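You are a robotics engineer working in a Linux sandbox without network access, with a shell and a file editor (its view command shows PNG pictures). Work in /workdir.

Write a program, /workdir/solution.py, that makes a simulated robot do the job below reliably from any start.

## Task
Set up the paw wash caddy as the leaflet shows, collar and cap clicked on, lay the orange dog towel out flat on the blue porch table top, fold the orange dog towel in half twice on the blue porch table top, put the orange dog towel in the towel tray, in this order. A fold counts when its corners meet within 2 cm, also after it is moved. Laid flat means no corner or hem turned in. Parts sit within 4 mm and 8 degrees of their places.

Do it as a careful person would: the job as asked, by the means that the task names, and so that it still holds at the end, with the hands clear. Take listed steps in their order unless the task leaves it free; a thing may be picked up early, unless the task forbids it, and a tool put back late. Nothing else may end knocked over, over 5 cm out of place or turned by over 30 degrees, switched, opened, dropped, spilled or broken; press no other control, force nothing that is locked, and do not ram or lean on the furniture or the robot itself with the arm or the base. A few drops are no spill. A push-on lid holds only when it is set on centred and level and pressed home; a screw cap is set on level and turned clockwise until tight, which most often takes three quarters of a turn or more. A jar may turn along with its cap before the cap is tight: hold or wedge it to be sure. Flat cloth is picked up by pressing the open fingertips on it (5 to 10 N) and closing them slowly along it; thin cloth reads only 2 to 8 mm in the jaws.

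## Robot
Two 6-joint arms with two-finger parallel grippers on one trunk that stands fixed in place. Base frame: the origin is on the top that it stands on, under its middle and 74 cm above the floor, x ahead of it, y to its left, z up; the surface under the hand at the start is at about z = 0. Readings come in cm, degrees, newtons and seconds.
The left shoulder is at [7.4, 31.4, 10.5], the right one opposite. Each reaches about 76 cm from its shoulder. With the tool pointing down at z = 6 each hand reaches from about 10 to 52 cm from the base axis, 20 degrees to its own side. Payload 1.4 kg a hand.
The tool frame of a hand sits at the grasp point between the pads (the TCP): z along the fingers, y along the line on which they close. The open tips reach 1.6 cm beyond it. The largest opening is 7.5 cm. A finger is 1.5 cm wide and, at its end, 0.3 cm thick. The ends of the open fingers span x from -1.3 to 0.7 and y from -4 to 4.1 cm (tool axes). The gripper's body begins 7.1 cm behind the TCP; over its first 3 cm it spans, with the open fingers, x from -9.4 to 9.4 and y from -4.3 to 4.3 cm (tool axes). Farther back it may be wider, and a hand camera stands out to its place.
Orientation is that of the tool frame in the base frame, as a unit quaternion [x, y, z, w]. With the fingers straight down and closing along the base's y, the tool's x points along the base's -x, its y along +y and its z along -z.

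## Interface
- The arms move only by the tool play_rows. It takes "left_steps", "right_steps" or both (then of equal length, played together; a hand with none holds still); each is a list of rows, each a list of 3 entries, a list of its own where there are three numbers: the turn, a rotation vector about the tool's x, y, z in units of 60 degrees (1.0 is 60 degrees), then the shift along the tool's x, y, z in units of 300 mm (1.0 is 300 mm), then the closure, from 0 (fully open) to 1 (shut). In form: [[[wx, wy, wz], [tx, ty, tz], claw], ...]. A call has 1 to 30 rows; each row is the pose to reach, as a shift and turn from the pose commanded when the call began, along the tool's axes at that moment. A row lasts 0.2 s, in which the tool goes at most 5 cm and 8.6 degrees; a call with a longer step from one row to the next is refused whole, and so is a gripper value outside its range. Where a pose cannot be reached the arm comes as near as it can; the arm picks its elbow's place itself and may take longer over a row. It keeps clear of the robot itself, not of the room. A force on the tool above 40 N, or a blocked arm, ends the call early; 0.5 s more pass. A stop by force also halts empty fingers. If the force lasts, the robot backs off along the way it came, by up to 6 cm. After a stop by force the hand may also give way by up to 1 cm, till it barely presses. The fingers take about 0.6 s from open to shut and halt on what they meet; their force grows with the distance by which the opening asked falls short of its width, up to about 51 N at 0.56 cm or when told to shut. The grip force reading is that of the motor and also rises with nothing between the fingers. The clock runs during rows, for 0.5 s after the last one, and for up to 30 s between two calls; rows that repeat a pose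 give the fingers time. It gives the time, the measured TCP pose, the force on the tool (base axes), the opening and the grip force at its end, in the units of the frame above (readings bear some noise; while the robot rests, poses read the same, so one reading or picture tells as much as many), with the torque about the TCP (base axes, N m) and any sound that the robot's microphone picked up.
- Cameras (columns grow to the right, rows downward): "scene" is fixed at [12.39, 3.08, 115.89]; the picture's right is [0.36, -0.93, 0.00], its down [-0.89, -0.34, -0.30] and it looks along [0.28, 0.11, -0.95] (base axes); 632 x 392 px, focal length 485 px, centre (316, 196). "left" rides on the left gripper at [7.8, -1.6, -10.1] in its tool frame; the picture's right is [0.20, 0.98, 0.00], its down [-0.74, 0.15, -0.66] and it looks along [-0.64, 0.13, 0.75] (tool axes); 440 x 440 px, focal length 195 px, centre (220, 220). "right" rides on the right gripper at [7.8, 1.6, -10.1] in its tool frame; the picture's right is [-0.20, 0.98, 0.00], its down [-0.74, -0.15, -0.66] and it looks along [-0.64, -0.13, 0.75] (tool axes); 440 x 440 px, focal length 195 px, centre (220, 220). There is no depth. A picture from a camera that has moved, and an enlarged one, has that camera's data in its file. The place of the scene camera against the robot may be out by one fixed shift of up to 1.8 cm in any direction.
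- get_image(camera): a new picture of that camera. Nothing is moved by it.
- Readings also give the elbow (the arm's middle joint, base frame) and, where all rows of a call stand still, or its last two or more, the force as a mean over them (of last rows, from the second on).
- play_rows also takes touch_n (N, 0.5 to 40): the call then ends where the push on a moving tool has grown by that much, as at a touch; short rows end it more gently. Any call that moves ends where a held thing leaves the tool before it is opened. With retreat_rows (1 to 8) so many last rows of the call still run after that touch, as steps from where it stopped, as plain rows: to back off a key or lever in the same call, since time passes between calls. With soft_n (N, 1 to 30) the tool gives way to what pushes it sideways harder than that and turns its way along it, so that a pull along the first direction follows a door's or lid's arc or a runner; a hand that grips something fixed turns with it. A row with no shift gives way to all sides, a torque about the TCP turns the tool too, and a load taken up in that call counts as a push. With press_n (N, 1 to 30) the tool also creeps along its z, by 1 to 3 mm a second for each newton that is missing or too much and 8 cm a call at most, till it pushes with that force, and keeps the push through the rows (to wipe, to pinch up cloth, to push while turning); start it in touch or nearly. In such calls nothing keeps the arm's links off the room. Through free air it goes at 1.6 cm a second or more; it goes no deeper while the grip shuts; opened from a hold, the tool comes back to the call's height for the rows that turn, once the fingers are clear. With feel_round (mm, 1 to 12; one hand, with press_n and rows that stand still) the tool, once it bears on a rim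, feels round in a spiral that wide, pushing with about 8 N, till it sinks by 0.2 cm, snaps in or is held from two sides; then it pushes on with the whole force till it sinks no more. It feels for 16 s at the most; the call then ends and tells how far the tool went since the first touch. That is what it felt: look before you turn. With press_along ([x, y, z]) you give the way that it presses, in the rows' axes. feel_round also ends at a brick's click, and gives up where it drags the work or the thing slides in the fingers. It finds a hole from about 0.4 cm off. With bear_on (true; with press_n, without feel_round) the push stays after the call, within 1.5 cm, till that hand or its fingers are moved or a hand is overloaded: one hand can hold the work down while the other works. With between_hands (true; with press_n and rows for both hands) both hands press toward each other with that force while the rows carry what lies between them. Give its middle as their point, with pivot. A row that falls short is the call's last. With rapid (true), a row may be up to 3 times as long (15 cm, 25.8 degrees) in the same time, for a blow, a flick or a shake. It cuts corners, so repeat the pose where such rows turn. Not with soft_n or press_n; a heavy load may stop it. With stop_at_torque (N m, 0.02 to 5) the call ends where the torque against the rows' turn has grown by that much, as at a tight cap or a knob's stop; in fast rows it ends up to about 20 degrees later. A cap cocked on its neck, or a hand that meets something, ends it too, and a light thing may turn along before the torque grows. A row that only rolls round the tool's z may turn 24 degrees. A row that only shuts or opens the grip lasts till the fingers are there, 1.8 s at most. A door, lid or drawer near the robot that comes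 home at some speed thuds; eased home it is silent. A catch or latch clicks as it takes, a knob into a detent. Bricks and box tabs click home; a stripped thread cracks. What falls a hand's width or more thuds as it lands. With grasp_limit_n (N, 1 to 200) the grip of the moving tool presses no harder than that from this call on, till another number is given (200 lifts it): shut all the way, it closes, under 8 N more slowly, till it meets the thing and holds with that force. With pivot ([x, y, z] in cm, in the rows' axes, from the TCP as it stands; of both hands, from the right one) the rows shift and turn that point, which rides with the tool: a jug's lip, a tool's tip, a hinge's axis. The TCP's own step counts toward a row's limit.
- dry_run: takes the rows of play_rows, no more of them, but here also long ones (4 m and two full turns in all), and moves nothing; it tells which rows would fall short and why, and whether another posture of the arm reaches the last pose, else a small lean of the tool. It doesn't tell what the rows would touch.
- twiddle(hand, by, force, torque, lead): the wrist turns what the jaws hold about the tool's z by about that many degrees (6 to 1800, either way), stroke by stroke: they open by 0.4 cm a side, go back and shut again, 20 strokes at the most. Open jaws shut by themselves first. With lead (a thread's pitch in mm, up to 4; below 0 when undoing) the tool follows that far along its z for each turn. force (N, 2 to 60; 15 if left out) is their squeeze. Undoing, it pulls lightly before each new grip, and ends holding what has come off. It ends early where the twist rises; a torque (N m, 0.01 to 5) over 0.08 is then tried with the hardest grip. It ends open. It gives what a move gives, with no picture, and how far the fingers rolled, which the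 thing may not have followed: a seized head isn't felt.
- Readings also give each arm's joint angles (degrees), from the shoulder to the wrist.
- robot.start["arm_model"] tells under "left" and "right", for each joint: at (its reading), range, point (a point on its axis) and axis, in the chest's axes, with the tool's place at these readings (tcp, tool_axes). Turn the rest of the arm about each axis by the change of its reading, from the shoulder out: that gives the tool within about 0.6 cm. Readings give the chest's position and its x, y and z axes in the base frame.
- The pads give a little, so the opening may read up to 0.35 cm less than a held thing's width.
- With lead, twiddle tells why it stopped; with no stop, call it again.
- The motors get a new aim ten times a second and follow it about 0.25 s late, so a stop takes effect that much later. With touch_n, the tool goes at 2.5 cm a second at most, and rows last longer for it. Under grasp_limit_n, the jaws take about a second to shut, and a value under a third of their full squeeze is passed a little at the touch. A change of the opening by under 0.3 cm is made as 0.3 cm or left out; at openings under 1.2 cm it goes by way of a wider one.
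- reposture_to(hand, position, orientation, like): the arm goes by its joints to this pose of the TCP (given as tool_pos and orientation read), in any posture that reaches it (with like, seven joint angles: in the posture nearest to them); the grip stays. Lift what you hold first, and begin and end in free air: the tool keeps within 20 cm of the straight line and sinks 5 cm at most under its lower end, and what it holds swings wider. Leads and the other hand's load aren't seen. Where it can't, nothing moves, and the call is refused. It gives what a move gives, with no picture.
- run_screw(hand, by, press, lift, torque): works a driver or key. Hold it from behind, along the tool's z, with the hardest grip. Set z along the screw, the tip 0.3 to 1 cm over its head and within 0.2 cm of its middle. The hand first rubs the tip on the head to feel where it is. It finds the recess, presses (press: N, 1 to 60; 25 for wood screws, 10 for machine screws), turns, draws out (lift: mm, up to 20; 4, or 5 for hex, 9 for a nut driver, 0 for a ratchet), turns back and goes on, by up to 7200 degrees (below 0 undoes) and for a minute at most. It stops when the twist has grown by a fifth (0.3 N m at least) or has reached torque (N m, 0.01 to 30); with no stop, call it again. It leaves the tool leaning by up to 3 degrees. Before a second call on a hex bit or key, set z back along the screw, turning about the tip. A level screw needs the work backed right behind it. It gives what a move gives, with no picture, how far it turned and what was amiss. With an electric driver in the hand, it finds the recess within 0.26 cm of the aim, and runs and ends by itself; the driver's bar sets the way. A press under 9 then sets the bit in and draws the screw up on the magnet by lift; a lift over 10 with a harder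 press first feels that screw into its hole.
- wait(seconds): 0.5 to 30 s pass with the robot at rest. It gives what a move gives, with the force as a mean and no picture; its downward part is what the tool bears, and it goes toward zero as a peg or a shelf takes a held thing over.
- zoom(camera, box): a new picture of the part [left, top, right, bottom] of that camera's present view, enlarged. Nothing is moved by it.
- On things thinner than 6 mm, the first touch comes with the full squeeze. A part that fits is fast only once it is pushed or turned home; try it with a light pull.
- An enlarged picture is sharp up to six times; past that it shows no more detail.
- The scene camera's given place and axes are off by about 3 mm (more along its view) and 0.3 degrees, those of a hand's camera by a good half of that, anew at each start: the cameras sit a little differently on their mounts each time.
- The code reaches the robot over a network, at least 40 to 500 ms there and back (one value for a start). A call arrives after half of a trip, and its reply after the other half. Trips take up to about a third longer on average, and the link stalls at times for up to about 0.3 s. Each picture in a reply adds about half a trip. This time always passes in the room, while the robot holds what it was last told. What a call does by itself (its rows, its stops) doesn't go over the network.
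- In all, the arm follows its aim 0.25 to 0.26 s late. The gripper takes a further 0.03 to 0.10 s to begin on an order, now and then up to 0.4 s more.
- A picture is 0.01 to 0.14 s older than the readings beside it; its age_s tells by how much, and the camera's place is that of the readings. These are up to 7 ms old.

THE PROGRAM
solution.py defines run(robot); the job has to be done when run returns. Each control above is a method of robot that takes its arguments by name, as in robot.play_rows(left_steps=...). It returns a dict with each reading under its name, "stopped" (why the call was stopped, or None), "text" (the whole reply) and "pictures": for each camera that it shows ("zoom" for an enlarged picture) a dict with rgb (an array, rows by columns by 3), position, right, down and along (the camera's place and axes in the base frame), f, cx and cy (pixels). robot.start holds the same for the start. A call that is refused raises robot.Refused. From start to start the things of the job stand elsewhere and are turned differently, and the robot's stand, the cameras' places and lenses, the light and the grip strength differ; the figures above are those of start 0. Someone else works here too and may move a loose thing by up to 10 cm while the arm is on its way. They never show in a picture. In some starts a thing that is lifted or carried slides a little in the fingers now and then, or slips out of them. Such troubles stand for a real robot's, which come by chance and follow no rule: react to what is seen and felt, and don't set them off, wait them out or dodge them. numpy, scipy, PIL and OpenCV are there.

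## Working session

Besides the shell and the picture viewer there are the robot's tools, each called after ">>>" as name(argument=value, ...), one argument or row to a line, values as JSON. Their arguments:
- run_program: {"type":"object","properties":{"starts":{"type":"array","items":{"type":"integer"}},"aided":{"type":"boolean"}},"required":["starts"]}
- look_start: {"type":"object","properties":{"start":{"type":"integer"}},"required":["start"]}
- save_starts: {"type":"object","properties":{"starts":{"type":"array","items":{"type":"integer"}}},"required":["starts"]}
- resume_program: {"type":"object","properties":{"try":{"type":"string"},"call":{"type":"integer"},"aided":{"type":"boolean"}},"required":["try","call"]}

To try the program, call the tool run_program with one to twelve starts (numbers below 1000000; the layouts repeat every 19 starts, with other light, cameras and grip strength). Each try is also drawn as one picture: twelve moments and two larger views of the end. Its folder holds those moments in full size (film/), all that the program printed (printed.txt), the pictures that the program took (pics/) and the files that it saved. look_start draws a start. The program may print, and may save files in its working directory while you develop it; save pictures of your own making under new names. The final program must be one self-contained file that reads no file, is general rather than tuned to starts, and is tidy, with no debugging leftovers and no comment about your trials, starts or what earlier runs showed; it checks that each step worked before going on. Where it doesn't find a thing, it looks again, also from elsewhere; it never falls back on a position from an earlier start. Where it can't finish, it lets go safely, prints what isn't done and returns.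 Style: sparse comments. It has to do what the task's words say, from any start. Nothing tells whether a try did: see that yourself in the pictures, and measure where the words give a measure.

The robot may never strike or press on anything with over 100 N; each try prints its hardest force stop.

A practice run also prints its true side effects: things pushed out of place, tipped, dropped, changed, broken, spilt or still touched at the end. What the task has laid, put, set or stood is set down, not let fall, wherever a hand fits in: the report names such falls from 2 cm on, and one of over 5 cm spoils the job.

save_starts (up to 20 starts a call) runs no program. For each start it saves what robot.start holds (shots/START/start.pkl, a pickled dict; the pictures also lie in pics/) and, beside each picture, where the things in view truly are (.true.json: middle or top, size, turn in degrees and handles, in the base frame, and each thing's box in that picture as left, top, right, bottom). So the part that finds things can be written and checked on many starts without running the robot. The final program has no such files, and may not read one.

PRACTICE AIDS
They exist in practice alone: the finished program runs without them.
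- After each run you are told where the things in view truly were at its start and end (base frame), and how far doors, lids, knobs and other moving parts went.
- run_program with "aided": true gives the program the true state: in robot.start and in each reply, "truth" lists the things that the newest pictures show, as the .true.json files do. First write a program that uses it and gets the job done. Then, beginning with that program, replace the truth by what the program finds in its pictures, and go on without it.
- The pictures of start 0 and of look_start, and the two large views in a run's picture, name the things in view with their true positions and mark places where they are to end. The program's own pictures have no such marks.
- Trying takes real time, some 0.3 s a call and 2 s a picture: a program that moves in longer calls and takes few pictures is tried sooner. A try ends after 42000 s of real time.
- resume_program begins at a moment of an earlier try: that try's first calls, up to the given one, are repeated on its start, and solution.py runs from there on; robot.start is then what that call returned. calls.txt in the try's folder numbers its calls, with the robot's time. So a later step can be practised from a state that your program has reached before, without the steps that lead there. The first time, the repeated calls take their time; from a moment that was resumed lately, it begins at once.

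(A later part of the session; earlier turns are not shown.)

```bash
cd /workdir && cat src/p_cloth.py && cat src/g_towel.py
```

```text
SPAN = 4.0
TOWEL_AREA = grid((20, 56), (-26, 22), 6, 2.0)


def middle_of(grasp, z, opening):
    """The middle between the fingertips. grasp: (point, turn, way); one tip is over that point, the other lies that way."""
    p, R, way = grasp
    jaw = R[:, 1] * np.sign(R[:, 1] @ way) * opening
    return vec(p[0], p[1], max(z, -jaw[2])) + jaw / 2


class Draper(Fitter):
    """Moves that handle cloth."""
    dice = np.random.default_rng(0)

    def tip(self, arm):
        T = arm.pose()
        return T[:3, 3] - tip_pose(np.zeros(3), T[:3, :3])[:3, 3]

    def stances(self, arm, p, across, tilt, slack=20):
        """Turns of the hand for a pinch at p whose jaws close along `across`, best first: (rating, R)."""
        out = []
        for off in range(-slack, slack + 1, 10):
            for yaw in heading(across) + off + vec(90, -90):
                for pitch in (0, 8, -8, 16, -16, 24, 32, 38) if abs(wrap(yaw - arm.bearing(p))) < 115 else ():
                    R = about(np.cross(UP, toward(heading(across) + off)), tilt) @ hand_pose(p, yaw, pitch)[:3, :3]
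                    q = arm.ik(tip_pose(p * [1, 1, 0], R), margin=8)
                    high = None if q is None else arm.ik(tip_pose(vec(p[0], p[1], 4), R), q, margin=4)
                    if high is not None:
                        room = self.clear(arm, [q], 4.0, ['towel'])
                        out.append((min(room, 1.5) - 3 * max(0, 0.5 - room) - 0.02 * abs(off) - 0.008 * abs(pitch)
                                    - 0.002 * abs(q[5]), R))
        return sorted(out, key=lambda o: -o[0])

    @staticmethod
    def finger_pose(grasp, z, opening):
        return tip_pose(middle_of(grasp, z, opening), grasp[1])

    def hover(self, grasps, span):
        for arm, (p, R, way) in grasps.items():
            self.travel(arm, arm.ik(self.leaning(arm, vec(p[0], p[1], 9) + way * span / 2, R)), 1 - span / OPEN)

    def poise(self, grasps, span, z):
        self.lead_through({arm: [middle_of(grasp, z, span)] for arm, grasp in grasps.items()},
                          {arm: grasp[1] for arm, grasp in grasps.items()}, 2.0)

    def pin(self, grasps, span, force, top):
        """Presses one fingertip of each hand on the cloth. Gives the points pressed."""
        self.glide({arm: [self.finger_pose(grasp, top - 0.1, span)] for arm, grasp in grasps.items()}, 0.7)
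        push = {arm: arm.strain(arm.q, self.tip(arm), -force * UP) for arm in grasps}
        self.play({arm: [arm.aim + t * push[arm] for t in (0.3, 0.6, 1)] for arm in grasps})
        if max(self.tip(arm)[2] for arm in grasps) > 2.1:
            self.play({arm: [arm.q + t * (arm.aim - arm.q) for t in (0.6, 0.3, 0)] for arm in grasps})
            raise Failed('something hard lies under the cloth')
        return {arm: self.tip(arm) - R[:, 1] * np.sign(R[:, 1] @ way) * span / 2 for arm, (_, R, way) in grasps.items()}

    def sweep(self, grasps, strokes, top):
        """Sweeps the free fingertips up to the pressing ones. strokes: rows of opening and of tilt added to the hand's."""
        rows, done = {}, 1
        for arm, (p, R, way) in grasps.items():
            for share in (1, 0.85, 0.7, 0.5, 0):
                q = [arm.ik(self.finger_pose((p, about(square_to(way), share * tilt) @ R, way), top, max(width, 0.5)), arm.q, -3)
                     for width, tilt in strokes[arm]]
                if all(x is not None for x in q):
                    break
            else:
                raise Failed(f'the {arm.side} hand cannot reach the towel')
            dbg('share', share)  #DBG
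            rows[arm] = [arm.aim + x - q[0] for x in q + 2 * q[-1:]]
        for lead_in in (0, 3, 3):
            todo = {arm: [*np.linspace(arm.aim, rows[arm][done], lead_in + 2)[1:-1], *rows[arm][done:]] for arm in grasps}
            widths = {arm: np.r_[[strokes[arm][done, 0]] * lead_in, strokes[arm][done:, 0]] for arm in grasps}
            if 'left the tool' not in (self.play(todo, {arm: 1 - widths[arm] / OPEN for arm in grasps})['stopped'] or ''):
                break
            done = max(1, min(np.sum(strokes[arm][:, 0] > arm.opening) for arm in grasps))
        dbg('shut', *[np.r_[self.tip(a) - grasps[a][0], a.opening, _STATE['reply'][a.side + '_gripper_force']] for a in grasps])  #DBG
        self.play({arm: [arm.q + t * (arm.aim - arm.q) for t in (0.5, 0, 0)] for arm in grasps}, {arm: 1 for arm in grasps})
        dbg('grip', *[a.opening for a in grasps])  #DBG

    def pinch(self, grasps):
        """Picks up a pleat of flat cloth; a hand that misses tries again a little farther in."""
        todo = grasps
        for force, dip in ((8, 8), (13, 4), (13, 12)):
            self.poise(todo, SPAN, 2.5)
            pressed = self.pin(todo, SPAN, force, 0.3)
            dbg('pressed', *[np.r_[pressed[a] - todo[a][0], a.force[2]] for a in todo])  #DBG
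            self.sweep(todo, {arm: np.linspace((SPAN, 0), (0, dip), 9) for arm in todo}, 0.3)
            todo = {arm: (p - 0.7 * way, R, way) for arm, (p, R, way) in todo.items() if arm.opening < 0.22}
            if not todo:
                return
            self.let_go({arm: grasp[2] for arm, grasp in todo.items()}, SPAN, (2.5,))
        self.let_go({arm: grasp[2] for arm, grasp in grasps.items()})
        raise Failed('the fingers missed the towel')

    def snap(self, name, arms):  #DBG
        for arm in arms:  #DBG
            dbg_img(name + '_' + arm.side, self.look(arm, self.tip(arm), 4.5).rgb)  #DBG

    @staticmethod
    def has_cloth(arm):
        return arm.claw > 0.95 and arm.opening > 0.1

    def carry(self, routes, speed=2.5):
        """Moves the hands through their lists of poses, also on after a layer has slid out of a pinch."""
        first = next(iter(routes))
        holding = [arm for arm in routes if self.has_cloth(arm)]
        for attempt in range(3):
            P = np.array([T[:3, 3] for T in [first.pose()] + routes[first]])
            stopped = self.glide(routes, speed)['stopped']
            if not all(self.has_cloth(arm) for arm in holding):
                raise Failed('the towel slipped out of the fingers')
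            if not stopped:
                return
            if 'left the tool' not in stopped:
                break
            far = np.linalg.norm(P - first.pose()[:3, 3], axis=1)
            leg = np.argmin(far[:-1] + far[1:] - np.linalg.norm(np.diff(P, axis=0), axis=1))
            routes = {arm: poses[leg:] for arm, poses in routes.items()}
        raise Failed(f'a hand was stopped: {stopped}')

    def glide(self, routes, speed, openings=None):
        """Moves the hands together through their lists of poses. openings: of the jaws, row by row."""
        for arm in routes:
            if not arm.synced:
                self.sync(arm)
        paths, last = {arm: [] for arm in routes}, {arm: arm.q for arm in routes}
        for goals in zip(*routes.values()):
            legs = {arm: (arm.pose(last[arm]), T) for arm, T in zip(routes, goals)}
            n = int(max(max(far / speed, angle / 5) for far, angle in (gap(*leg) for leg in legs.values()))) + 1
            for arm, leg in legs.items():
                for t in np.arange(1, n + 1) / n:
                    last[arm] = self.line(arm, [blend(*leg, t)], 99, last[arm])[-1]
                    paths[arm].append(last[arm])
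        aims = {arm: [arm.aim] + self.lead(arm, path) for arm, path in paths.items()}
        rows = {arm: [] for arm in routes}
        for k in range(1, len(aims[arm])):
            n = int(max(max(far / 4.8, angle / 8) for far, angle in
                        (gap(arm.chain(q[k - 1])[0], arm.chain(q[k])[0]) for arm, q in aims.items()))) + 1
            for arm, q in aims.items():
                rows[arm] += [q[k - 1] + (q[k] - q[k - 1]) * t / n for t in range(1, n + 1)]
        if openings is None:
            return self.play(rows)
        return self.play({arm: r + r[-1:] * (len(openings) - len(r)) for arm, r in rows.items()},
                         {arm: 1 - openings / OPEN for arm in rows})

    def lead_through(self, routes, turns, speed=2.5):
        """routes: {arm: points for the tips}; turns: {arm: how the hand is turned, if it can be}."""
        self.carry({arm: [self.leaning(arm, p, turns[arm]) for p in points] for arm, points in routes.items()}, speed)

    def let_go(self, ways, span=SPAN, heights=(3, 9)):
        """Opens each hand by moving only the finger that lies its way from the other, and lifts it."""
        aside = {arm: [self.leaning(arm, self.tip(arm) + way * span / 2, arm.pose()[:3, :3])] for arm, way in ways.items()}
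        self.glide(aside, span / 7.9, span * vec(0, 0.3, 0.55, 0.8, 1))
        self.lead_through({arm: [self.tip(arm) + z * UP for z in heights] for arm in ways},
                          {arm: arm.pose()[:3, :3] for arm in ways}, 2.0)

    def withdraw(self, arm):
        """Opens a hand where it is and lifts it."""
        if not arm.synced:
            self.sync(arm)
        if arm.opening < SPAN - 1:
            self.grip(arm, SPAN)
        if self.tip(arm)[2] < 7:
            self.follow(arm, [self.upward(arm, arm.q, arm.pose()[2, 3] + z) for z in (3, 6, 9)], 2.0)

    def free_hands(self):
        """Lays down what the hands still hold, well within the table, and lifts them."""
        holding = [arm for arm in self.arms if self.has_cloth(arm)]
        for arm in self.arms:
            if arm not in holding:
                self.withdraw(arm)
                if holding:
                    self.park([arm], TOWEL_AREA)
        if not holding:
            return
        x = self.home[0] + (22 if np.mean([self.tip(arm)[0] for arm in holding]) < self.home[0] + 15 else 7)
        paths = {}
        for arm in holding:
            if not arm.synced:
                self.sync(arm)
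            goal = vec(x, arm.out * np.clip(arm.out * self.tip(arm)[1], 13 if holding[1:] else 9, 14), 0)
            R = hand_pose(goal, arm.bearing(goal), 15)[:3, :3]
            paths[arm] = self.split(arm, [arm.ik(self.leaning(arm, goal + z * UP, R)) for z in (8, 1.5)], 2.0)
        self.play(paths)
        for arm in holding:
            self.withdraw(arm)

    def cloth_view(self, arm=None, at=None, pad=0.0):
        """Evidence in which whatever may hide the towel counts as unknown."""
        e = self.evidence(arm, at, pad)
        for name in self.marks if arm is None else ():
            top = self.outline(name)
            cv2.fillConvexPoly(e.free, cv2.convexHull(e.view.project(np.vstack([top, top * [1, 1, 0]])).astype(np.int32)), 0)
        e.free = np.maximum(e.free, cv2.dilate(e.maps['red'] * e.maps['lit'], np.ones((3, 3))) > 0.9)
        e.free[[0, -1]], e.free[:, [0, -1]] = 0, 0
        for name in self.filled:
            e.explain(PARTS[name], self.places[name])
        return e

    def see_towel(self, layers=1, area=TOWEL_AREA):
        """The towel's outline, from the scene camera and, where that can't see it, from the hands."""
        self.free_hands()
        self.park(self.arms, area)
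        e = self.cloth_view(None, area, 3)
        sheet = Sheet((10, 66), (-56, 56)).add(e, layers)
        if not sheet.sure.all() or sheet.area < 100:
            sheet.add(self.cloth_view(), layers)
        for arm in self.arms:
            for looks in range(3):
                doubt = sheet.rim[~sheet.plain & (arm.out * sheet.rim[:, 1] > 0)]
                if looks == 2 or len(doubt) <= 10 and sheet.area >= 100:
                    break
                self.look_down_on(arm, doubt.mean(0) if sheet.area >= 100 else vec(34, (22 - 16 * looks) * arm.out, 0))
                sheet.add(self.cloth_view(arm), layers)
            if looks:
                self.park([arm], area)
        dbg_sheet(self, sheet, e)  #DBG
        if sheet.area < 100:
            raise Failed('the towel was not found')
        return sheet
LONG, SHORT, LAYER = 41.4, 27.3, 0.6


def square_to(v):
    """The level direction a quarter turn to the left of v."""
    return np.cross(UP, v)


class Sheet:
    """The towel's outline from above, pieced together from views."""
    CELL = 0.15

    def __init__(self, xs, ys):
        self.X = np.stack(np.meshgrid(np.arange(*xs, self.CELL), np.arange(*ys, self.CELL), 0.0), -1)[:, :, 0]
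        self.red = np.zeros(self.X.shape[:2], bool)
        self.steps, self.slope = np.zeros((2, *self.red.shape), np.float32)

    def add(self, e, layers=1):
        """Fills in the cells that this view is the first to show, or shows from more nearly above."""
        uv = np.array([e.view.project(self.X + z * UP) for z in (0.1, LAYER * layers - 0.1)])
        slope = unit(e.view.eye - self.X)[..., 2]
        new = (sample(e.free, uv).min(0) > 0.99) & ((self.X - e.view.eye) @ e.view.T[:3, 2] > 2) & (slope > 1.25 * self.slope)
        self.red[new] = (sample(e.maps['red'], uv).min(0) > 0.5)[new]
        shade = np.log(sample(np.float32(e.view.rgb), uv[1]) + 6).mean(2)
        self.steps[new] = ndimage.gaussian_gradient_magnitude(shade, 2)[new] / self.CELL
        self.slope[new] = slope[new]
        mask = cv2.morphologyEx(self.red.astype(np.uint8), cv2.MORPH_CLOSE, np.ones((5, 5)))
        mask &= cv2.dilate(cv2.erode(mask, np.ones((9, 9))), np.ones((19, 19)))
        contours = cv2.findContours(mask, cv2.RETR_EXTERNAL, cv2.CHAIN_APPROX_NONE)[0]
        rim = max(contours, key=cv2.contourArea, default=np.zeros((1, 1, 2), np.int32))
        mask = cv2.drawContours(0 * mask, [rim], -1, 1, -1)
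        self.area = mask.sum() * self.CELL ** 2
        self.middle = self.X[mask > 0].mean(0)
        self.depth = cv2.distanceTransform(mask, cv2.DIST_L2, 5) * self.CELL
        cells = rim[::-1, 0, 1], rim[::-1, 0, 0]
        self.rim = self.X[cells]
        self.sure, self.plain = (ndimage.binary_erosion(self.slope > least, iterations=3)[cells] for least in (0, STEEP))
        return self

    def at(self, cells, P):
        return sample(cells, (P - self.X[0, 0])[..., :2] / self.CELL)

    def depth_at(self, P):
        return self.at(self.depth, P)

    def roughness(self, tip):
        """How strongly the edges of other layers show near a corner."""
        P = tip + grid((-5, 5), (-5, 5), 0.25)
        return np.percentile(np.r_[0, self.at(self.steps, P)[self.depth_at(P) > 0.9]], 95)

    def along_rim(self, ahead):
        s = np.r_[0, np.cumsum(np.linalg.norm(self.rim - np.roll(self.rim, -1, 0), axis=1))]
        return np.stack([np.interp(s[:-1] + ahead, s[:-1], c, period=s[-1] + 1e-6) for c in self.rim.T], 1)

    def tips(self):
        """The outline's outward corners: (point, angle, whether its sides are in plain view)."""
        a, b = (unit(self.along_rim(s) - self.rim) for s in (3.0, -3.0))
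        angle = np.degrees(np.arctan2(np.cross(a, b)[:, 2], (a * b).sum(1))) % 360
        sharpest = angle == ndimage.minimum_filter1d(angle, 35, mode='wrap')
        plain = ndimage.minimum_filter1d(self.sure, 15, mode='wrap')
        found = []
        for k in np.flatnonzero(sharpest & (angle < 140)):
            if all(np.linalg.norm(self.rim[k] - p) > 2 for p, _, _ in found):
                found.append((self.rim[k], angle[k], plain[k]))
        return found

    def hem(self, start, way, near, far, slack):
        """Fits a straight piece of the outline near the line from `start` along `way`: a point and a direction."""
        P = self.rim[self.sure] - start
        s, off = P @ way, P @ square_to(way)
        tangent = unit(self.along_rim(0.6) - self.along_rim(-0.6))[self.sure]
        on = (s > near) & (s < far) & (np.abs(off) < slack) & (np.abs(tangent @ way) > 0.85)
        if on.sum() * self.CELL < 1.0:
            return None
        s, off = s[on], off[on]
        line = vec(np.median(off), 0)
        for spread in (0.5, 0.25, 0.15):
            w = 1 / (1 + ((off - line[0] - line[1] * s) / spread) ** 2)
            A = np.c_[np.ones(len(s)), s]
            line = np.linalg.solve(A.T @ (A * w[:, None]) + np.diag([0, 8.0]), A.T @ (w * off))
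        return start + line[0] * square_to(way), unit(way + line[1] * square_to(way))

    def corner(self, guess, a, b, slack=1.8, part=(0.6, 6.0)):
        """Where the two hems meet that run from about `guess` along a and b, or None."""
        for slack in (slack, 0.7):
            hems = [self.hem(guess, way, *part, slack) for way in (a, b)]
            if hems[0] is None or hems[1] is None:
                return None
            (p, a), (q, b) = hems
            guess = p + a * np.cross(q - p, b)[2] / np.cross(a, b)[2]
        return guess

    def box(self):
        """The least rectangle round the outline: its corners (near left, far left, far right, near right)."""
        P = cv2.boxPoints(cv2.minAreaRect(self.rim[:, :2].astype(np.float32)))
        P = np.c_[P, np.zeros(4)][np.argsort(-np.arctan2(*(P - P.mean(0)).T[::-1]))]
        ahead = [unit(P[(k + 1) % 4] - P[k])[0] for k in range(4)]
        return np.roll(P, -np.argmax(ahead), 0)

    def corners(self, part=(0.6, 6.0)):
        """The box's corners, each set where its own two hems meet, or None if one of them is missing."""
        P = self.box()
        C = [self.corner(P[k], unit(P[k - 1] - P[k]), unit(P[k - 3] - P[k]), 2.5, part) for k in range(4)]
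        return None if any(c is None for c in C) else np.array(C)

    def is_flat(self):
        """Tells if the outline is that of the whole towel, with no corner or hem turned in."""
        C = self.corners()
        if C is None:
            return False
        lengths = np.sort(np.linalg.norm(C - np.roll(C, 1, 0), axis=1)) - [SHORT, SHORT, LONG, LONG]
        blunt, bent = (9 if P is None else np.linalg.norm(self.rim - P[:, None], axis=2).min(1).max() for P in (C, self.corners((4, 11))))
        dent = np.sort(np.min([(self.rim - C[k]) @ square_to(unit(C[k - 1] - C[k])) for k in range(4)], 0))[-80]
        dbg('flat?', C[:, :2].round(1).tolist(), lengths, round(blunt, 2), round(bent, 2), round(dent, 2), round(self.area / LONG / SHORT, 3))  #DBG
        return ((lengths > [-1.6, -1.1, -2.6, -0.9]).all() and lengths.max() < 2 and blunt < 0.8 and bent < 1.45 and dent < 1.3
                and self.area > 0.96 * LONG * SHORT)

    def ledge(self):
        """How far within the outline the hems of upper layers lie."""
        return np.sort(np.r_[np.zeros(30), self.depth[self.steps > 0.35]])[-30]

    def is_folded(self, long, short):
        """Tells if the outline is a rectangle of about this size, its long sides from left to right."""
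        C = self.corners()
        if C is None:
            return False
        more = np.linalg.norm(C - np.roll(C, 1, 0), axis=1) - [long, short, long, short]
        dbg('folded?', C[:, :2].round(1).tolist(), more, round(self.area / long / short, 3), 'ledge', round(self.ledge(), 1))  #DBG
        return more.min() > -2.5 and (more < [2.2, 1.6, 2.2, 1.6]).all() and self.area > 0.88 * long * short

    def pairs(self):
        """Pairs of corners to lift the towel by, rated: far apart is good, the ends of a hem that lies on top are best."""
        tips = [(p, np.interp(angle, [20, 40, 70, 80, 102, 112, 135], [0.5, 0.75, 0.85, 1, 1, 0.7, 0.2]) * (1 if plain else 0.7)
                 * np.interp(self.roughness(p), [0.2, 0.6], [1, 0.8])) for p, angle, plain in self.tips()]
        edges = np.float32(ndimage.maximum_filter((self.depth > 0) & ((self.depth < 0.3) | (self.steps > 0.22)), 9))
        t = np.linspace(0.1, 0.9, 24)
        bends = np.array(list(itertools.product(*[(-3, -1.5, 0, 1.5, 3)] * 2, (-6, 0, 6)))) @ [1 - t, t, t * (1 - t)]
        heaped = np.interp(self.area / LONG / SHORT, [0.4, 0.55], [1, 0.4])
        out = []
        for (p, a), (q, b) in itertools.combinations(tips, 2):
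            far = np.linalg.norm(p - q)
            if far > 14:
                seam = self.at(edges, p + t[:, None] * (q - p) + bends[..., None] * square_to(unit(q - p))).mean(1).max()
                hem = np.interp(far, [20, 26, 30, 37, 42.5, 44.5], [0, 0.4, 0.45, 1, 1, 0]) * ramp(seam, 0.65, 0.95) * a * b
                out.append((heaped * far / 10 + (a + b) / 2 + 3 * hem, p, q))
        return out

    def pinch_spot(self, tip, way, span, edge):
        """The point nearest to a corner for one fingertip such that the other, `span` along `way`, is on cloth too."""
        P = tip + grid((-8, 8), (-8, 8), 0.25)
        P = P[(self.depth_at(P + span * way) > 0.9) & (self.depth_at(P) > 1.5) & (self.depth_at(P + span / 2 * way) > 1.3)
              & (P[:, 0] + min(0, span * way[0]) > edge)]
        return P[np.linalg.norm(P + span / 2 * way - tip, axis=1).argmin()] if len(P) else None
```

```bash
cd /workdir && cat src/a_geom.py src/b_arm.py src/dbg.py
```

```text
"""Sets up the paw wash caddy, then spreads and folds the dog towel and puts it in its tray."""
import collections
import copy
import itertools

import cv2
import numpy as np
from scipy import ndimage
from scipy.optimize import least_squares
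from scipy.spatial.transform import Rotation

UP = np.array([0.0, 0.0, 1.0])


class Failed(Exception):
    pass


def vec(*v):
    return np.array(v, float)


def unit(v):
    return v / (np.linalg.norm(v, axis=-1, keepdims=True) + 1e-12)


def turn(w):
    """Rotation matrix of a rotation vector (radians)."""
    return cv2.Rodrigues(np.asarray(w, float))[0]


def about(axis, deg):
    return turn(unit(axis) * np.radians(deg))


def turn_of(R):
    return Rotation.from_matrix(R).as_rotvec()


def frame(p, R):
    T = np.eye(4)
    T[:3, :3], T[:3, 3] = R, p
    return T


def upright(p):
    return frame(p, np.eye(3))


def twist(x):
    return frame(x[:3], turn(x[3:6]))


def inv(T):
    return frame(-T[:3, :3].T @ T[:3, 3], T[:3, :3].T)


def apply(T, X):
    return np.asarray(X, float) @ T[:3, :3].T + T[:3, 3]


def shifted(T, d):
    return frame(T[:3, 3] + d, T[:3, :3])


def blend(A, B, t):
    R = turn(t * turn_of(B[:3, :3] @ A[:3, :3].T)) @ A[:3, :3]
    return frame(A[:3, 3] + t * (B[:3, 3] - A[:3, 3]), R)


def gap(A, B):
    """Distance (cm) and angle (degrees) between two poses."""
    return np.linalg.norm(A[:3, 3] - B[:3, 3]), np.degrees(np.linalg.norm(turn_of(A[:3, :3].T @ B[:3, :3])))


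def heading(v):
    return np.degrees(np.arctan2(v[1], v[0]))


def toward(deg):
    return vec(np.cos(np.radians(deg)), np.sin(np.radians(deg)), 0)


def wrap(deg, period=360):
    return (deg + period / 2) % period - period / 2


def hand_pose(p, yaw, pitch, roll=0.0):
    """Fingers down, leaning by pitch toward the heading yaw, then rolled about themselves."""
    y, t, r = np.radians([yaw, pitch, roll])
    return frame(p, turn([0, 0, y]) @ turn([0, -t, 0]) @ np.diag([-1.0, 1, -1]) @ turn([0, 0, r]))


def tip_pose(p, R):
    """The hand's pose, turned by R, that has its fingertips over p and their lowest corners at its height."""
    return frame(p - R @ vec(-0.3, 0, 1.6) + 0.8 * abs(R[2, 0]) * UP, R)


class View:
    """A picture with its camera; T maps camera axes (right, down, along) to the room."""

    def __init__(self, rgb, T, f, c):
        self.rgb, self.T, self.f, self.c = rgb, T, f, np.asarray(c, float)

    @classmethod
    def of(cls, pic):
        R = Rotation.from_matrix(np.array([pic['right'], pic['down'], pic['along']], float).T).as_matrix()
        return cls(np.asarray(pic['rgb']), frame(pic['position'], R), pic['f'], (pic['cx'] - 0.5, pic['cy'] - 0.5))

    def at(self, T):
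        return View(self.rgb, T, self.f, self.c)

    @property
    def eye(self):
        return self.T[:3, 3]

    def project(self, X):
        d = (np.asarray(X, float) - self.eye) @ self.T[:3, :3]
        return self.c + self.f * d[..., :2] / np.maximum(d[..., 2:], 0.1)

    def ray(self, uv):
        d = (np.asarray(uv, float) - self.c) / self.f
        return np.concatenate([d, np.ones_like(d[..., :1])], -1) @ self.T[:3, :3].T

    def on_plane(self, uv, z):
        d = self.ray(uv)
        return self.eye + d * ((z - self.eye[2]) / np.minimum(d[..., 2:], -1e-3))

    def inside(self, uv, margin=1.0):
        h, w = self.rgb.shape[:2]
        return ((uv[..., 0] > margin) & (uv[..., 0] < w - 1 - margin)
                & (uv[..., 1] > margin) & (uv[..., 1] < h - 1 - margin))


def sample(img, uv):
    """Bilinear look-up of img at an array of (column, row) points."""
    flat = np.asarray(uv, np.float32).reshape(-1, 2)
    n = len(flat)
    grid = np.zeros((n // 1000 + 1, 1000, 2), np.float32)
    grid.reshape(-1, 2)[:n] = np.clip(flat, -1e4, 1e4)
    out = cv2.remap(img, grid, None, cv2.INTER_LINEAR, borderMode=cv2.BORDER_REPLICATE)
    return out.reshape((-1,) + img.shape[2:])[:n].reshape(np.shape(uv)[:-1] + img.shape[2:])
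JOINTS = [0, 1, 3, 4, 5, 6]
DRAG = vec(0.18, 1.0, 0.7, 0.7, 0.5, 0.45)
STIFFNESS = np.radians([80, 80, 80, 10, 10, 10])
RUN_UP = vec(0.5, 0.9, 0.9, 1.0, 0.9, 1.0)
OPEN = 7.5
DEG6 = vec(1, 1, 1, *np.radians([1, 1, 1]))


class Arm:
    """Kinematics and state of one arm. `errors` holds base shift, joint offsets and camera shift."""

    def __init__(self, side, start):
        self.side = side
        self.out = 1 if side == 'left' else -1
        m = start['arm_model'][side]
        chest = np.array(start['chest position'], float)
        self.zero = np.array(m['at'], float)[JOINTS]
        self.range = np.array(m['range'], float)[JOINTS]
        self.points = np.array(m['point'], float)[JOINTS] + chest
        self.axes = unit(np.array(m['axis'], float)[JOINTS])
        self.tool = frame(m['tcp'] + chest, Rotation.from_matrix(np.array(m['tool_axes']).T).as_matrix())
        self.base = self.points[0] * [1, 1, 0]
        self.errors = np.zeros(18)
        self.claw = 0.0
        self.lag = np.array([-DRAG, DRAG])
        self.update(start)
        self.aim = self.q.copy()
        self.synced = False
        self.mount = inv(self.read) @ View.of(start['pictures'][side]).T

    def update(self, reply):
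        s = self.side
        self.read = frame(reply[s + '_tool_pos'], Rotation.from_quat(reply[s + '_orientation']).as_matrix())
        rounded = np.array(reply[s + '_joint angles'], float)[JOINTS]
        exact = self.solve(self.read, rounded)
        self.q = rounded if exact is None else (rounded + exact) / 2
        self.force = np.array(reply[s + '_contact_force'], float)
        self.opening = reply[s + '_opening']

    def chain(self, q):
        R, t, points, axes = np.eye(3), np.zeros(3), [], []
        for point, axis, a in zip(self.points, self.axes, np.radians(q - self.zero)):
            points.append(R @ point + t)
            axes.append(R @ axis)
            Q = turn(axis * a)
            R, t = R @ Q, R @ (point - Q @ point) + t
        return frame(t, R) @ self.tool, np.array(points), np.array(axes)

    def solve(self, T, q):
        q = np.array(q, float)
        for _ in range(20):
            now, points, axes = self.chain(q)
            e = np.r_[T[:3, 3] - now[:3, 3], 20 * turn_of(T[:3, :3] @ now[:3, :3].T)]
            if np.abs(e).max() < 2e-3:
                return q
            J = np.vstack([np.cross(axes, now[:3, 3] - points).T, 20 * axes.T])
            step = np.linalg.solve(J.T @ J + 0.05 * np.eye(6), J.T @ e)
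            q += np.degrees(step * min(1, 0.5 / np.abs(step).max()))
        return None

    def stand(self, errors):
        return frame(self.base, np.eye(3)) @ twist(errors[:6] * DEG6) @ frame(-self.base, np.eye(3))

    def pose(self, q=None, errors=None):
        """Where the tool truly is at these readings."""
        errors = self.errors if errors is None else errors
        return self.stand(errors) @ self.chain((self.q if q is None else q) + errors[6:12])[0]

    def lens(self, errors=None):
        return self.mount @ twist((self.errors if errors is None else errors)[12:] * DEG6)

    def camera(self, q=None, errors=None):
        return self.pose(q, errors) @ self.lens(errors)

    def ik(self, T, near=None, margin=3.5):
        """Readings at which the tool truly has this pose, or None."""
        if near is None:
            bearing = heading(T[:3, 3] - self.base)
            near = vec(self.axes[0, 2] * bearing, 30, 85, 45, 90, 0)
            for roll in (0, 70, -70):
                q = self.ik(T, near + [0, 0, 0, 0, 0, roll], margin)
                if q is not None:
                    return q
            return None
        q = self.solve(inv(self.stand(self.errors)) @ T, near + self.errors[6:12])
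        if q is None:
            return None
        q -= self.errors[6:12]
        return q if (q > self.range[:, 0] + margin).all() and (q < self.range[:, 1] - margin).all() else None

    def trail(self, way):
        """How far each joint stays behind its aim when it moves this way (1 or -1)."""
        return np.where(way > 0, self.lag[1], self.lag[0])

    def learn(self, way):
        """Takes the present lag as that of the joints that have just come this way (0: unknown)."""
        lag = np.clip(self.aim - self.q, -2.5 * DRAG - 0.3, 2.5 * DRAG + 0.3)
        change = np.where(way == 0, 0, lag - self.trail(way))
        self.lag = self.lag + change * np.where([way < 0, way > 0], 1.0, 0.5)
        middle = self.lag.mean(0)
        half = np.clip((self.lag[1] - self.lag[0]) / 2, 0.6 * DRAG, 1.6 * DRAG)
        middle = np.where(way == 0, middle, lag - way * half)
        self.lag = np.array([middle - half, middle + half])

    def jacobian(self, q, point):
        """Shift (cm) and turn (degrees) of a point of the room that rides with the tool, per degree."""
        _, points, axes = self.chain(q + self.errors[6:12])
        stand = self.stand(self.errors)
        axes = axes @ stand[:3, :3].T
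        return np.vstack([np.radians(1) * np.cross(axes, point - apply(stand, points)).T, axes.T])

    def strain(self, q, point, force):
        """How far the aim has to lie beyond q for the tool to exert this force at that point."""
        return self.jacobian(q, point)[:3].T @ force / np.radians(100) / STIFFNESS

    def bearing(self, p):
        return heading(p - self.base)

    def links(self, q=None):
        """Balls (centres, radii) that wrap the arm up to the wrist."""
        P = apply(self.stand(self.errors), self.chain((self.q if q is None else q) + self.errors[6:12])[1])
        P[0, 2] = 0
        balls = [(a + t * (b - a), r) for a, b, r in zip(P[:-1], P[1:], (5, 5, 6, 4.5, 4.5))
                 for t in np.linspace(0, 1, int(np.linalg.norm(b - a) / 3) + 2)]
        return np.array([c for c, _ in balls]), np.array([r for _, r in balls], float)


def hand_shape(opening):
    """Balls (centres in tool axes, radii) that wrap the fingers and the gripper's body."""
    balls = []
    for z in np.arange(1.2, -6.1, -0.8):
        thick = np.interp(-z, [-1.6, 5.5], [0.2, 1.15])
        heel = np.interp(-z, [-1.6, 2.5, 4, 5.2], [-1.1, -5, -6.5, -9.4])
        for x in np.linspace(0.5 - thick, heel + thick, int((0.5 - heel) / 1.2) + 2):
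            balls += [(x, s * (opening / 2 + thick), z, thick + 0.15) for s in (1, -1)]
    balls += [(x, y, -7.4, 1.4) for x in np.linspace(-8.2, -0.6, 5) for y in np.linspace(-4, 4, 5)]
    balls += [(-4.4, 0, z, 3.3) for z in (-10, -13, -16)]
    balls = np.array(balls)
    return balls[:, :3], balls[:, 3]


def hand_balls(arm, opening):
    centres, radii = hand_shape(opening)
    eye = arm.mount[:3, 3] - 1.1 * arm.mount[:3, 2]
    rod = [eye + t * (vec(-2, 0, -12) - eye) for t in (0, 0.25, 0.45, 0.65, 0.85)]
    return np.vstack([centres, rod]), np.r_[radii, 1.9, 1, 1, 1, 1]


class Body:
    """Both arms, moved through rows that are worked out in joint angles."""

    def __init__(self, robot):
        self.robot = robot
        self.left, self.right = Arm('left', robot.start), Arm('right', robot.start)
        self.arms = (self.left, self.right)
        self.heard = ''

    def call(self, name, **args):
        try:
            reply = getattr(self.robot, name)(**args)
        except self.robot.Refused as why:
            raise Failed(f'{name} was refused: {why}')
        for arm in self.arms:
            if arm.side + '_tool_pos' in reply:
                arm.update(reply)
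        self.heard += str(reply.get('heard', ''))
        dbg_call(self, name, args, reply)  #DBG
        return reply

    def sync(self, arm):
        """After a stop the commanded pose is unknown: command one outright."""
        aim = np.clip(arm.aim, arm.range[:, 0] + 2, arm.range[:, 1] - 2)
        T = arm.chain(aim)[0]
        try:
            self.call('reposture_to', hand=arm.side, position=T[:3, 3].tolist(),
                      orientation=Rotation.from_matrix(T[:3, :3]).as_quat().tolist(),
                      like=np.insert(arm.q, 2, 0).tolist())
        except Failed as why:
            dbg('no sync', why)  #DBG
            return
        arm.aim, arm.synced = aim, True

    def play(self, paths, claws=None, **options):
        """paths: {arm: joint angles, one set a row}. Returns the last reply; ends at a stop."""
        n = max(len(p) for p in paths.values())
        claws = {arm: np.atleast_1d((claws or {}).get(arm, arm.claw)) for arm in paths}
        for first in range(0, n, 30):
            args = dict(options)
            for arm, path in paths.items():
                part, shut = ([rows[min(k, len(rows) - 1)] for k in range(first, min(n, first + 30))]
                              for rows in (path, claws[arm]))
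                back = inv(arm.chain(arm.aim)[0])
                steps = [back @ arm.chain(q)[0] for q in part]
                args[arm.side + '_steps'] = [[(np.degrees(turn_of(D[:3, :3])) / 60).tolist(),
                                              (D[:3, 3] / 30).tolist(), float(c)] for D, c in zip(steps, shut)]
                arm.aim, arm.claw = np.array(part[-1]), shut[-1]
            reply = self.call('play_rows', **args)
            short = any('out of reach' in key for key in reply)
            if reply['stopped'] or short or 'press_n' in options:
                for arm in paths:
                    arm.aim, arm.synced = arm.q.copy(), False
                reply['stopped'] = reply['stopped'] or (short and 'out of reach') or None
                break
        return reply

    @staticmethod
    def split(arm, stops, speed):
        """Rows through these joint angles, at most `speed` cm each."""
        rows, last = [], arm.aim
        for q in stops:
            far, angle = gap(arm.chain(last)[0], arm.chain(q)[0])
            swing = np.abs(q - last).max()
            n = int(max(far / speed, angle / min(6.0, 3 * speed), swing / min(5.0, 3 * speed))) + 1
            rows += [last + (q - last) * k / n for k in range(1, n + 1)]
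            last = q
        return rows

    @staticmethod
    def line(arm, poses, step=2.0, begin=None):
        """Joint angles along straight lines through true poses."""
        q = arm.q if begin is None else begin
        last, out = arm.pose(q), []
        for T in poses:
            far, angle = gap(last, T)
            n = int(max(far / step, angle / 6)) + 1
            for k in range(1, n + 1):
                q = arm.ik(blend(last, T, k / n), q, margin=2.5 if k == n else 0.5)
                if q is None:
                    raise Failed(f'the {arm.side} hand cannot reach {np.round(T[:3, 3])}')
                out.append(q)
            last = T
        return out

    @staticmethod
    def lead(arm, path):
        """Adds to a path what each joint needs to overcome its friction."""
        out, last, ahead = [], arm.q, np.clip(arm.aim - arm.q, *arm.lag)
        for q in path:
            ahead = np.clip(ahead + 12 * DRAG * (q - last), *arm.lag)
            out.append(np.clip(q + ahead, arm.range[:, 0] + 1.2, arm.range[:, 1] - 1.2))
            last = q
        return out

    def follow(self, arm, path, speed=3.0, claw=None, **options):
        rows = self.split(arm, self.lead(arm, path), speed)
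        return self.play({arm: rows}, None if claw is None else {arm: claw}, **options)

    def move(self, arm, *poses, speed=3.0, claw=None, **options):
        return self.follow(arm, self.line(arm, poses, 0.8 * speed), speed, claw, **options)

    def arrive(self, arm, T, away):
        """Backs off toward `away` and comes to T in one run of every joint, so that their lag repeats."""
        back, goal = self.line(arm, [shifted(T, away), T], 99)[-2:]
        way = np.where(goal >= back, 1, -1)
        back = goal - way * np.maximum(np.abs(goal - back), RUN_UP)
        aims = [back + arm.trail(np.where(way * (back - arm.q) < 0, -way, way)), back + arm.trail(way), goal + arm.trail(way)]
        rows = self.split(arm, aims[:1], 1.5) + aims[:1] + [aims[1] + t * (aims[2] - aims[1]) for t in (0.25, 0.5, 0.75, 1, 1, 1)]
        reply = self.play({arm: rows})
        if not reply['stopped']:
            arm.learn(way)
        return reply

    def grip(self, arm, width, rows=3, **options):
        return self.play({arm: [arm.aim] * rows}, {arm: float(np.clip(1 - width / OPEN, 0, 1))}, **options)
import pickle, os, json, time as _time
_LOG = open('log.txt', 'w')
_STATE = {'n': 0, 'truth': {}, 't0': _time.time(), 'time': 0}
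np.set_printoptions(suppress=True, linewidth=200, precision=2)


def dbg(*a):
    print(f"[{_STATE['n']} t={_STATE['time']:.0f} r={_time.time()-_STATE['t0']:.0f}]", *a, file=_LOG, flush=True)


def dbg_call(body, name, args, reply):
    _STATE['n'] += 1
    _STATE['time'] = reply.get('time', _STATE['time'])
    for t in reply.get('truth', []) or []:
        _STATE['truth'][t['name']] = t
    _STATE['reply'] = reply
    if 'left_moment' in reply:
        _STATE.setdefault('trace', []).append((_STATE['n'], name, [(a.aim.copy(), a.q.copy(), a.force.copy(), np.array(reply[a.side + '_moment']), a.opening) for a in body.arms]))
    known = ('stopped', 'text', 'time', 'truth', 'pictures', 'taken', 'chest position', 'chest axes')
    known += ('stops so far',)
    extra = {k: v for k, v in reply.items() if k not in known and not k.startswith(('left_', 'right_')) and 'joints allow' not in k and 'times; it has' not in k}
    if reply.get('stopped') or extra:
        dbg('   reply', name, reply.get('stopped'), extra)


def truth(name):
    for k, t in _STATE['truth'].items():
        if name in k:
            return t


def dbg_img(name, img):
    cv2.imwrite(f"d{_STATE['n']:04d}_{name}.jpg", np.ascontiguousarray(img[..., ::-1]), [cv2.IMWRITE_JPEG_QUALITY, 88])


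def dbg_save(name, obj):
    pickle.dump(obj, open(f"d{_STATE['n']:04d}_{name}.pkl", 'wb'))


def _register():
    import sys, types
    m = types.ModuleType('<run_path>')
    m.__dict__.update({k: v for k, v in globals().items() if isinstance(v, type)})
    m.__dict__.setdefault('Lab', Folder)
    sys.modules['<run_path>'] = m


def dbg_keep(w, name):
    _register()
    robot, w.robot = w.robot, None
    pickle.dump((w, _STATE['n'], _STATE['truth']), open(f"ck_{name}_{_STATE['n']}.pkl", 'wb'))
    w.robot = robot


def dbg_resume(robot, path, cls=None):
    _register()
    w, _STATE['n'], _STATE['truth'] = pickle.load(open('/workdir/runs/' + path, 'rb'))
    w.robot = robot
    if hasattr(w.survey, 'caddies'):
        w.survey.places = w.survey.__dict__.pop('caddies')
        w.marks, w.index = {'caddy': Caddy(w.filled), 'tray': Tray()}, {'caddy': len(w.survey.places) - 1}
    if cls:
        w.__class__ = cls
    return w


def dbg_part(name, view, items):
    im = np.ascontiguousarray(view.rgb).copy()
    for part, T in items:
        P = (part.edges if hasattr(part, 'edges') else part.outline)(apply(inv(T), view.eye))[0]
        for u in view.project(apply(T, P)):
            cv2.circle(im, (int(round(u[0] * 4)), int(round(u[1] * 4))), 3, (255, 255, 0), -1, cv2.LINE_AA, 2)
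    dbg_img(name, im)


def tilt(T):
    return np.degrees(turn_of(T[:3, :3]))[:2] if abs(T[2, 2]) < 0 else np.degrees(np.arcsin(T[:2, 2]))


def dbg_off(w, name, T):
    t, c = truth({'balm': 'balm stick'}.get(name, name)), truth('caddy')
    if t is None or c is None:
        return None
    return apply(inv(w.caddy), apply(T, PARTS[name].height / 2 * UP)) - (np.array(t['centre']) - np.array(c['centre']) * [1, 1, 0])


def dbg_towel(w, name='', box=None):
    v = w.look(None, box if box is not None else grid((18, 60), (-26, 22), 6, 2.0), 0)
    dbg_img('towel_' + name, v.rgb)
    t = truth('dog towel')
    if t:
        c = np.array(t['own_corners'])
        dbg('towel', name, c.tolist(), 'open', t['lies_open'], 'top', t['top_z'], 'sides', np.linalg.norm(c - np.roll(c, 1, 0), axis=1))
    return v


def dbg_corners():
    return np.array(truth('dog towel')['own_corners']) * [1, 1, 0] + [.35, .4, 0]


AREA = np.array([(x, y, 2.0) for x in range(22, 59, 6) for y in range(-26, 23, 6)])


def dbg_sheet(w, s, e):
    X = s.X[::2, ::2][int(26/.3):int(90/.3), int(3/.3):int(50/.3)]
    im = np.ascontiguousarray(sample(e.view.rgb, e.view.project(X + 0.3 * UP)))
    px = lambda p: tuple(((p - X[0, 0])[:2] / .3).round().astype(int).tolist())
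    for p, k in zip(s.rim[::3], s.sure[::3]):
        if not k:
            cv2.circle(im, px(p), 1, (0, 0, 255), -1)
    for p, a, pl in s.tips():
        cv2.circle(im, px(p), 3, (0, 255, 0), 1)
    dbg_img('sheet', im.transpose(1, 0, 2)[::-1, ::-1])
    t = truth('dog towel')
    if t:
        dbg('towel', np.array(t['own_corners']).tolist(), 'open', t['lies_open'], 'top', t['top_z'])


def dbg_auto(robot, cls):
    import glob
    best = []
    for f in glob.glob('/workdir/runs/*/ck_*.pkl'):
        n = f[:-4].split('_')[-1]
        try:
            times = dict(l.split()[:2] for l in open(os.path.dirname(f) + '/calls.txt') if l[0].isdigit())
            best.append((round(abs(float(times[n]) - robot.start['time']), 1), -os.path.getmtime(f), f))
        except Exception:
            pass
    d, _, f = min(best)
    w = dbg_resume(robot, f[len('/workdir/runs/'):], cls)
    _STATE['from'] = os.path.basename(f).split('_')[1]
    dbg('resumed', f[len('/workdir/runs/'):], d)
    return w


def dbg_state(w, name, pic=True):
    if pic:
        dbg_img('towel_' + name, w.look(None, grid((20, 54), (-46, 38), 6, 2.0) if name.startswith('tray') else grid((20, 46), (-24, 36), 6, 2.0), 0).rgb)
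    t = truth('dog towel')
    if t:
        c = np.array(t['own_corners'])
        dbg('TOWEL', name, c.tolist(), 'top', t['top_z'])
        if name[:4] in ('half', 'quar', 'tray'):
            d = c[:, :2]
            dbg('   A-B', d[0] - d[1], 'D-C', d[3] - d[2], *(('B-C', d[1] - d[2], 'A-D', d[0] - d[3], 'max', np.linalg.norm(d[:, None] - d, axis=2).max().round(2)) if name[:4] != 'half' else ()))


def dbg_corner(view, sheet, seen, z, arm):
    im = np.ascontiguousarray(view.rgb).copy()
    for u in view.project(sheet.rim[sheet.sure][::2] + z * UP):
        cv2.circle(im, (int(u[0]), int(u[1])), 1, (255, 255, 0), -1)
    if seen is not None:
        u = view.project(seen + z * UP)
        cv2.circle(im, (int(u[0]), int(u[1])), 6, (0, 255, 0), 1)
    dbg_img('corner_' + (arm.side if arm else 'scene'), im)


def dbg_stack(w, name):
    if truth('dog towel'):
        c, arm = dbg_corners().mean(0), w.right
        try:
            w.look_down_on(arm, c)
            v = w.look(arm, c + UP, 6)
            dbg_img('stack_' + name, v.rgb)
            dbg_save('stack_' + name, (v.rgb, v.T, v.f, v.c, np.array(truth('dog towel')['own_corners'])))
        except Failed as why:
            dbg('no stack view', why)
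```

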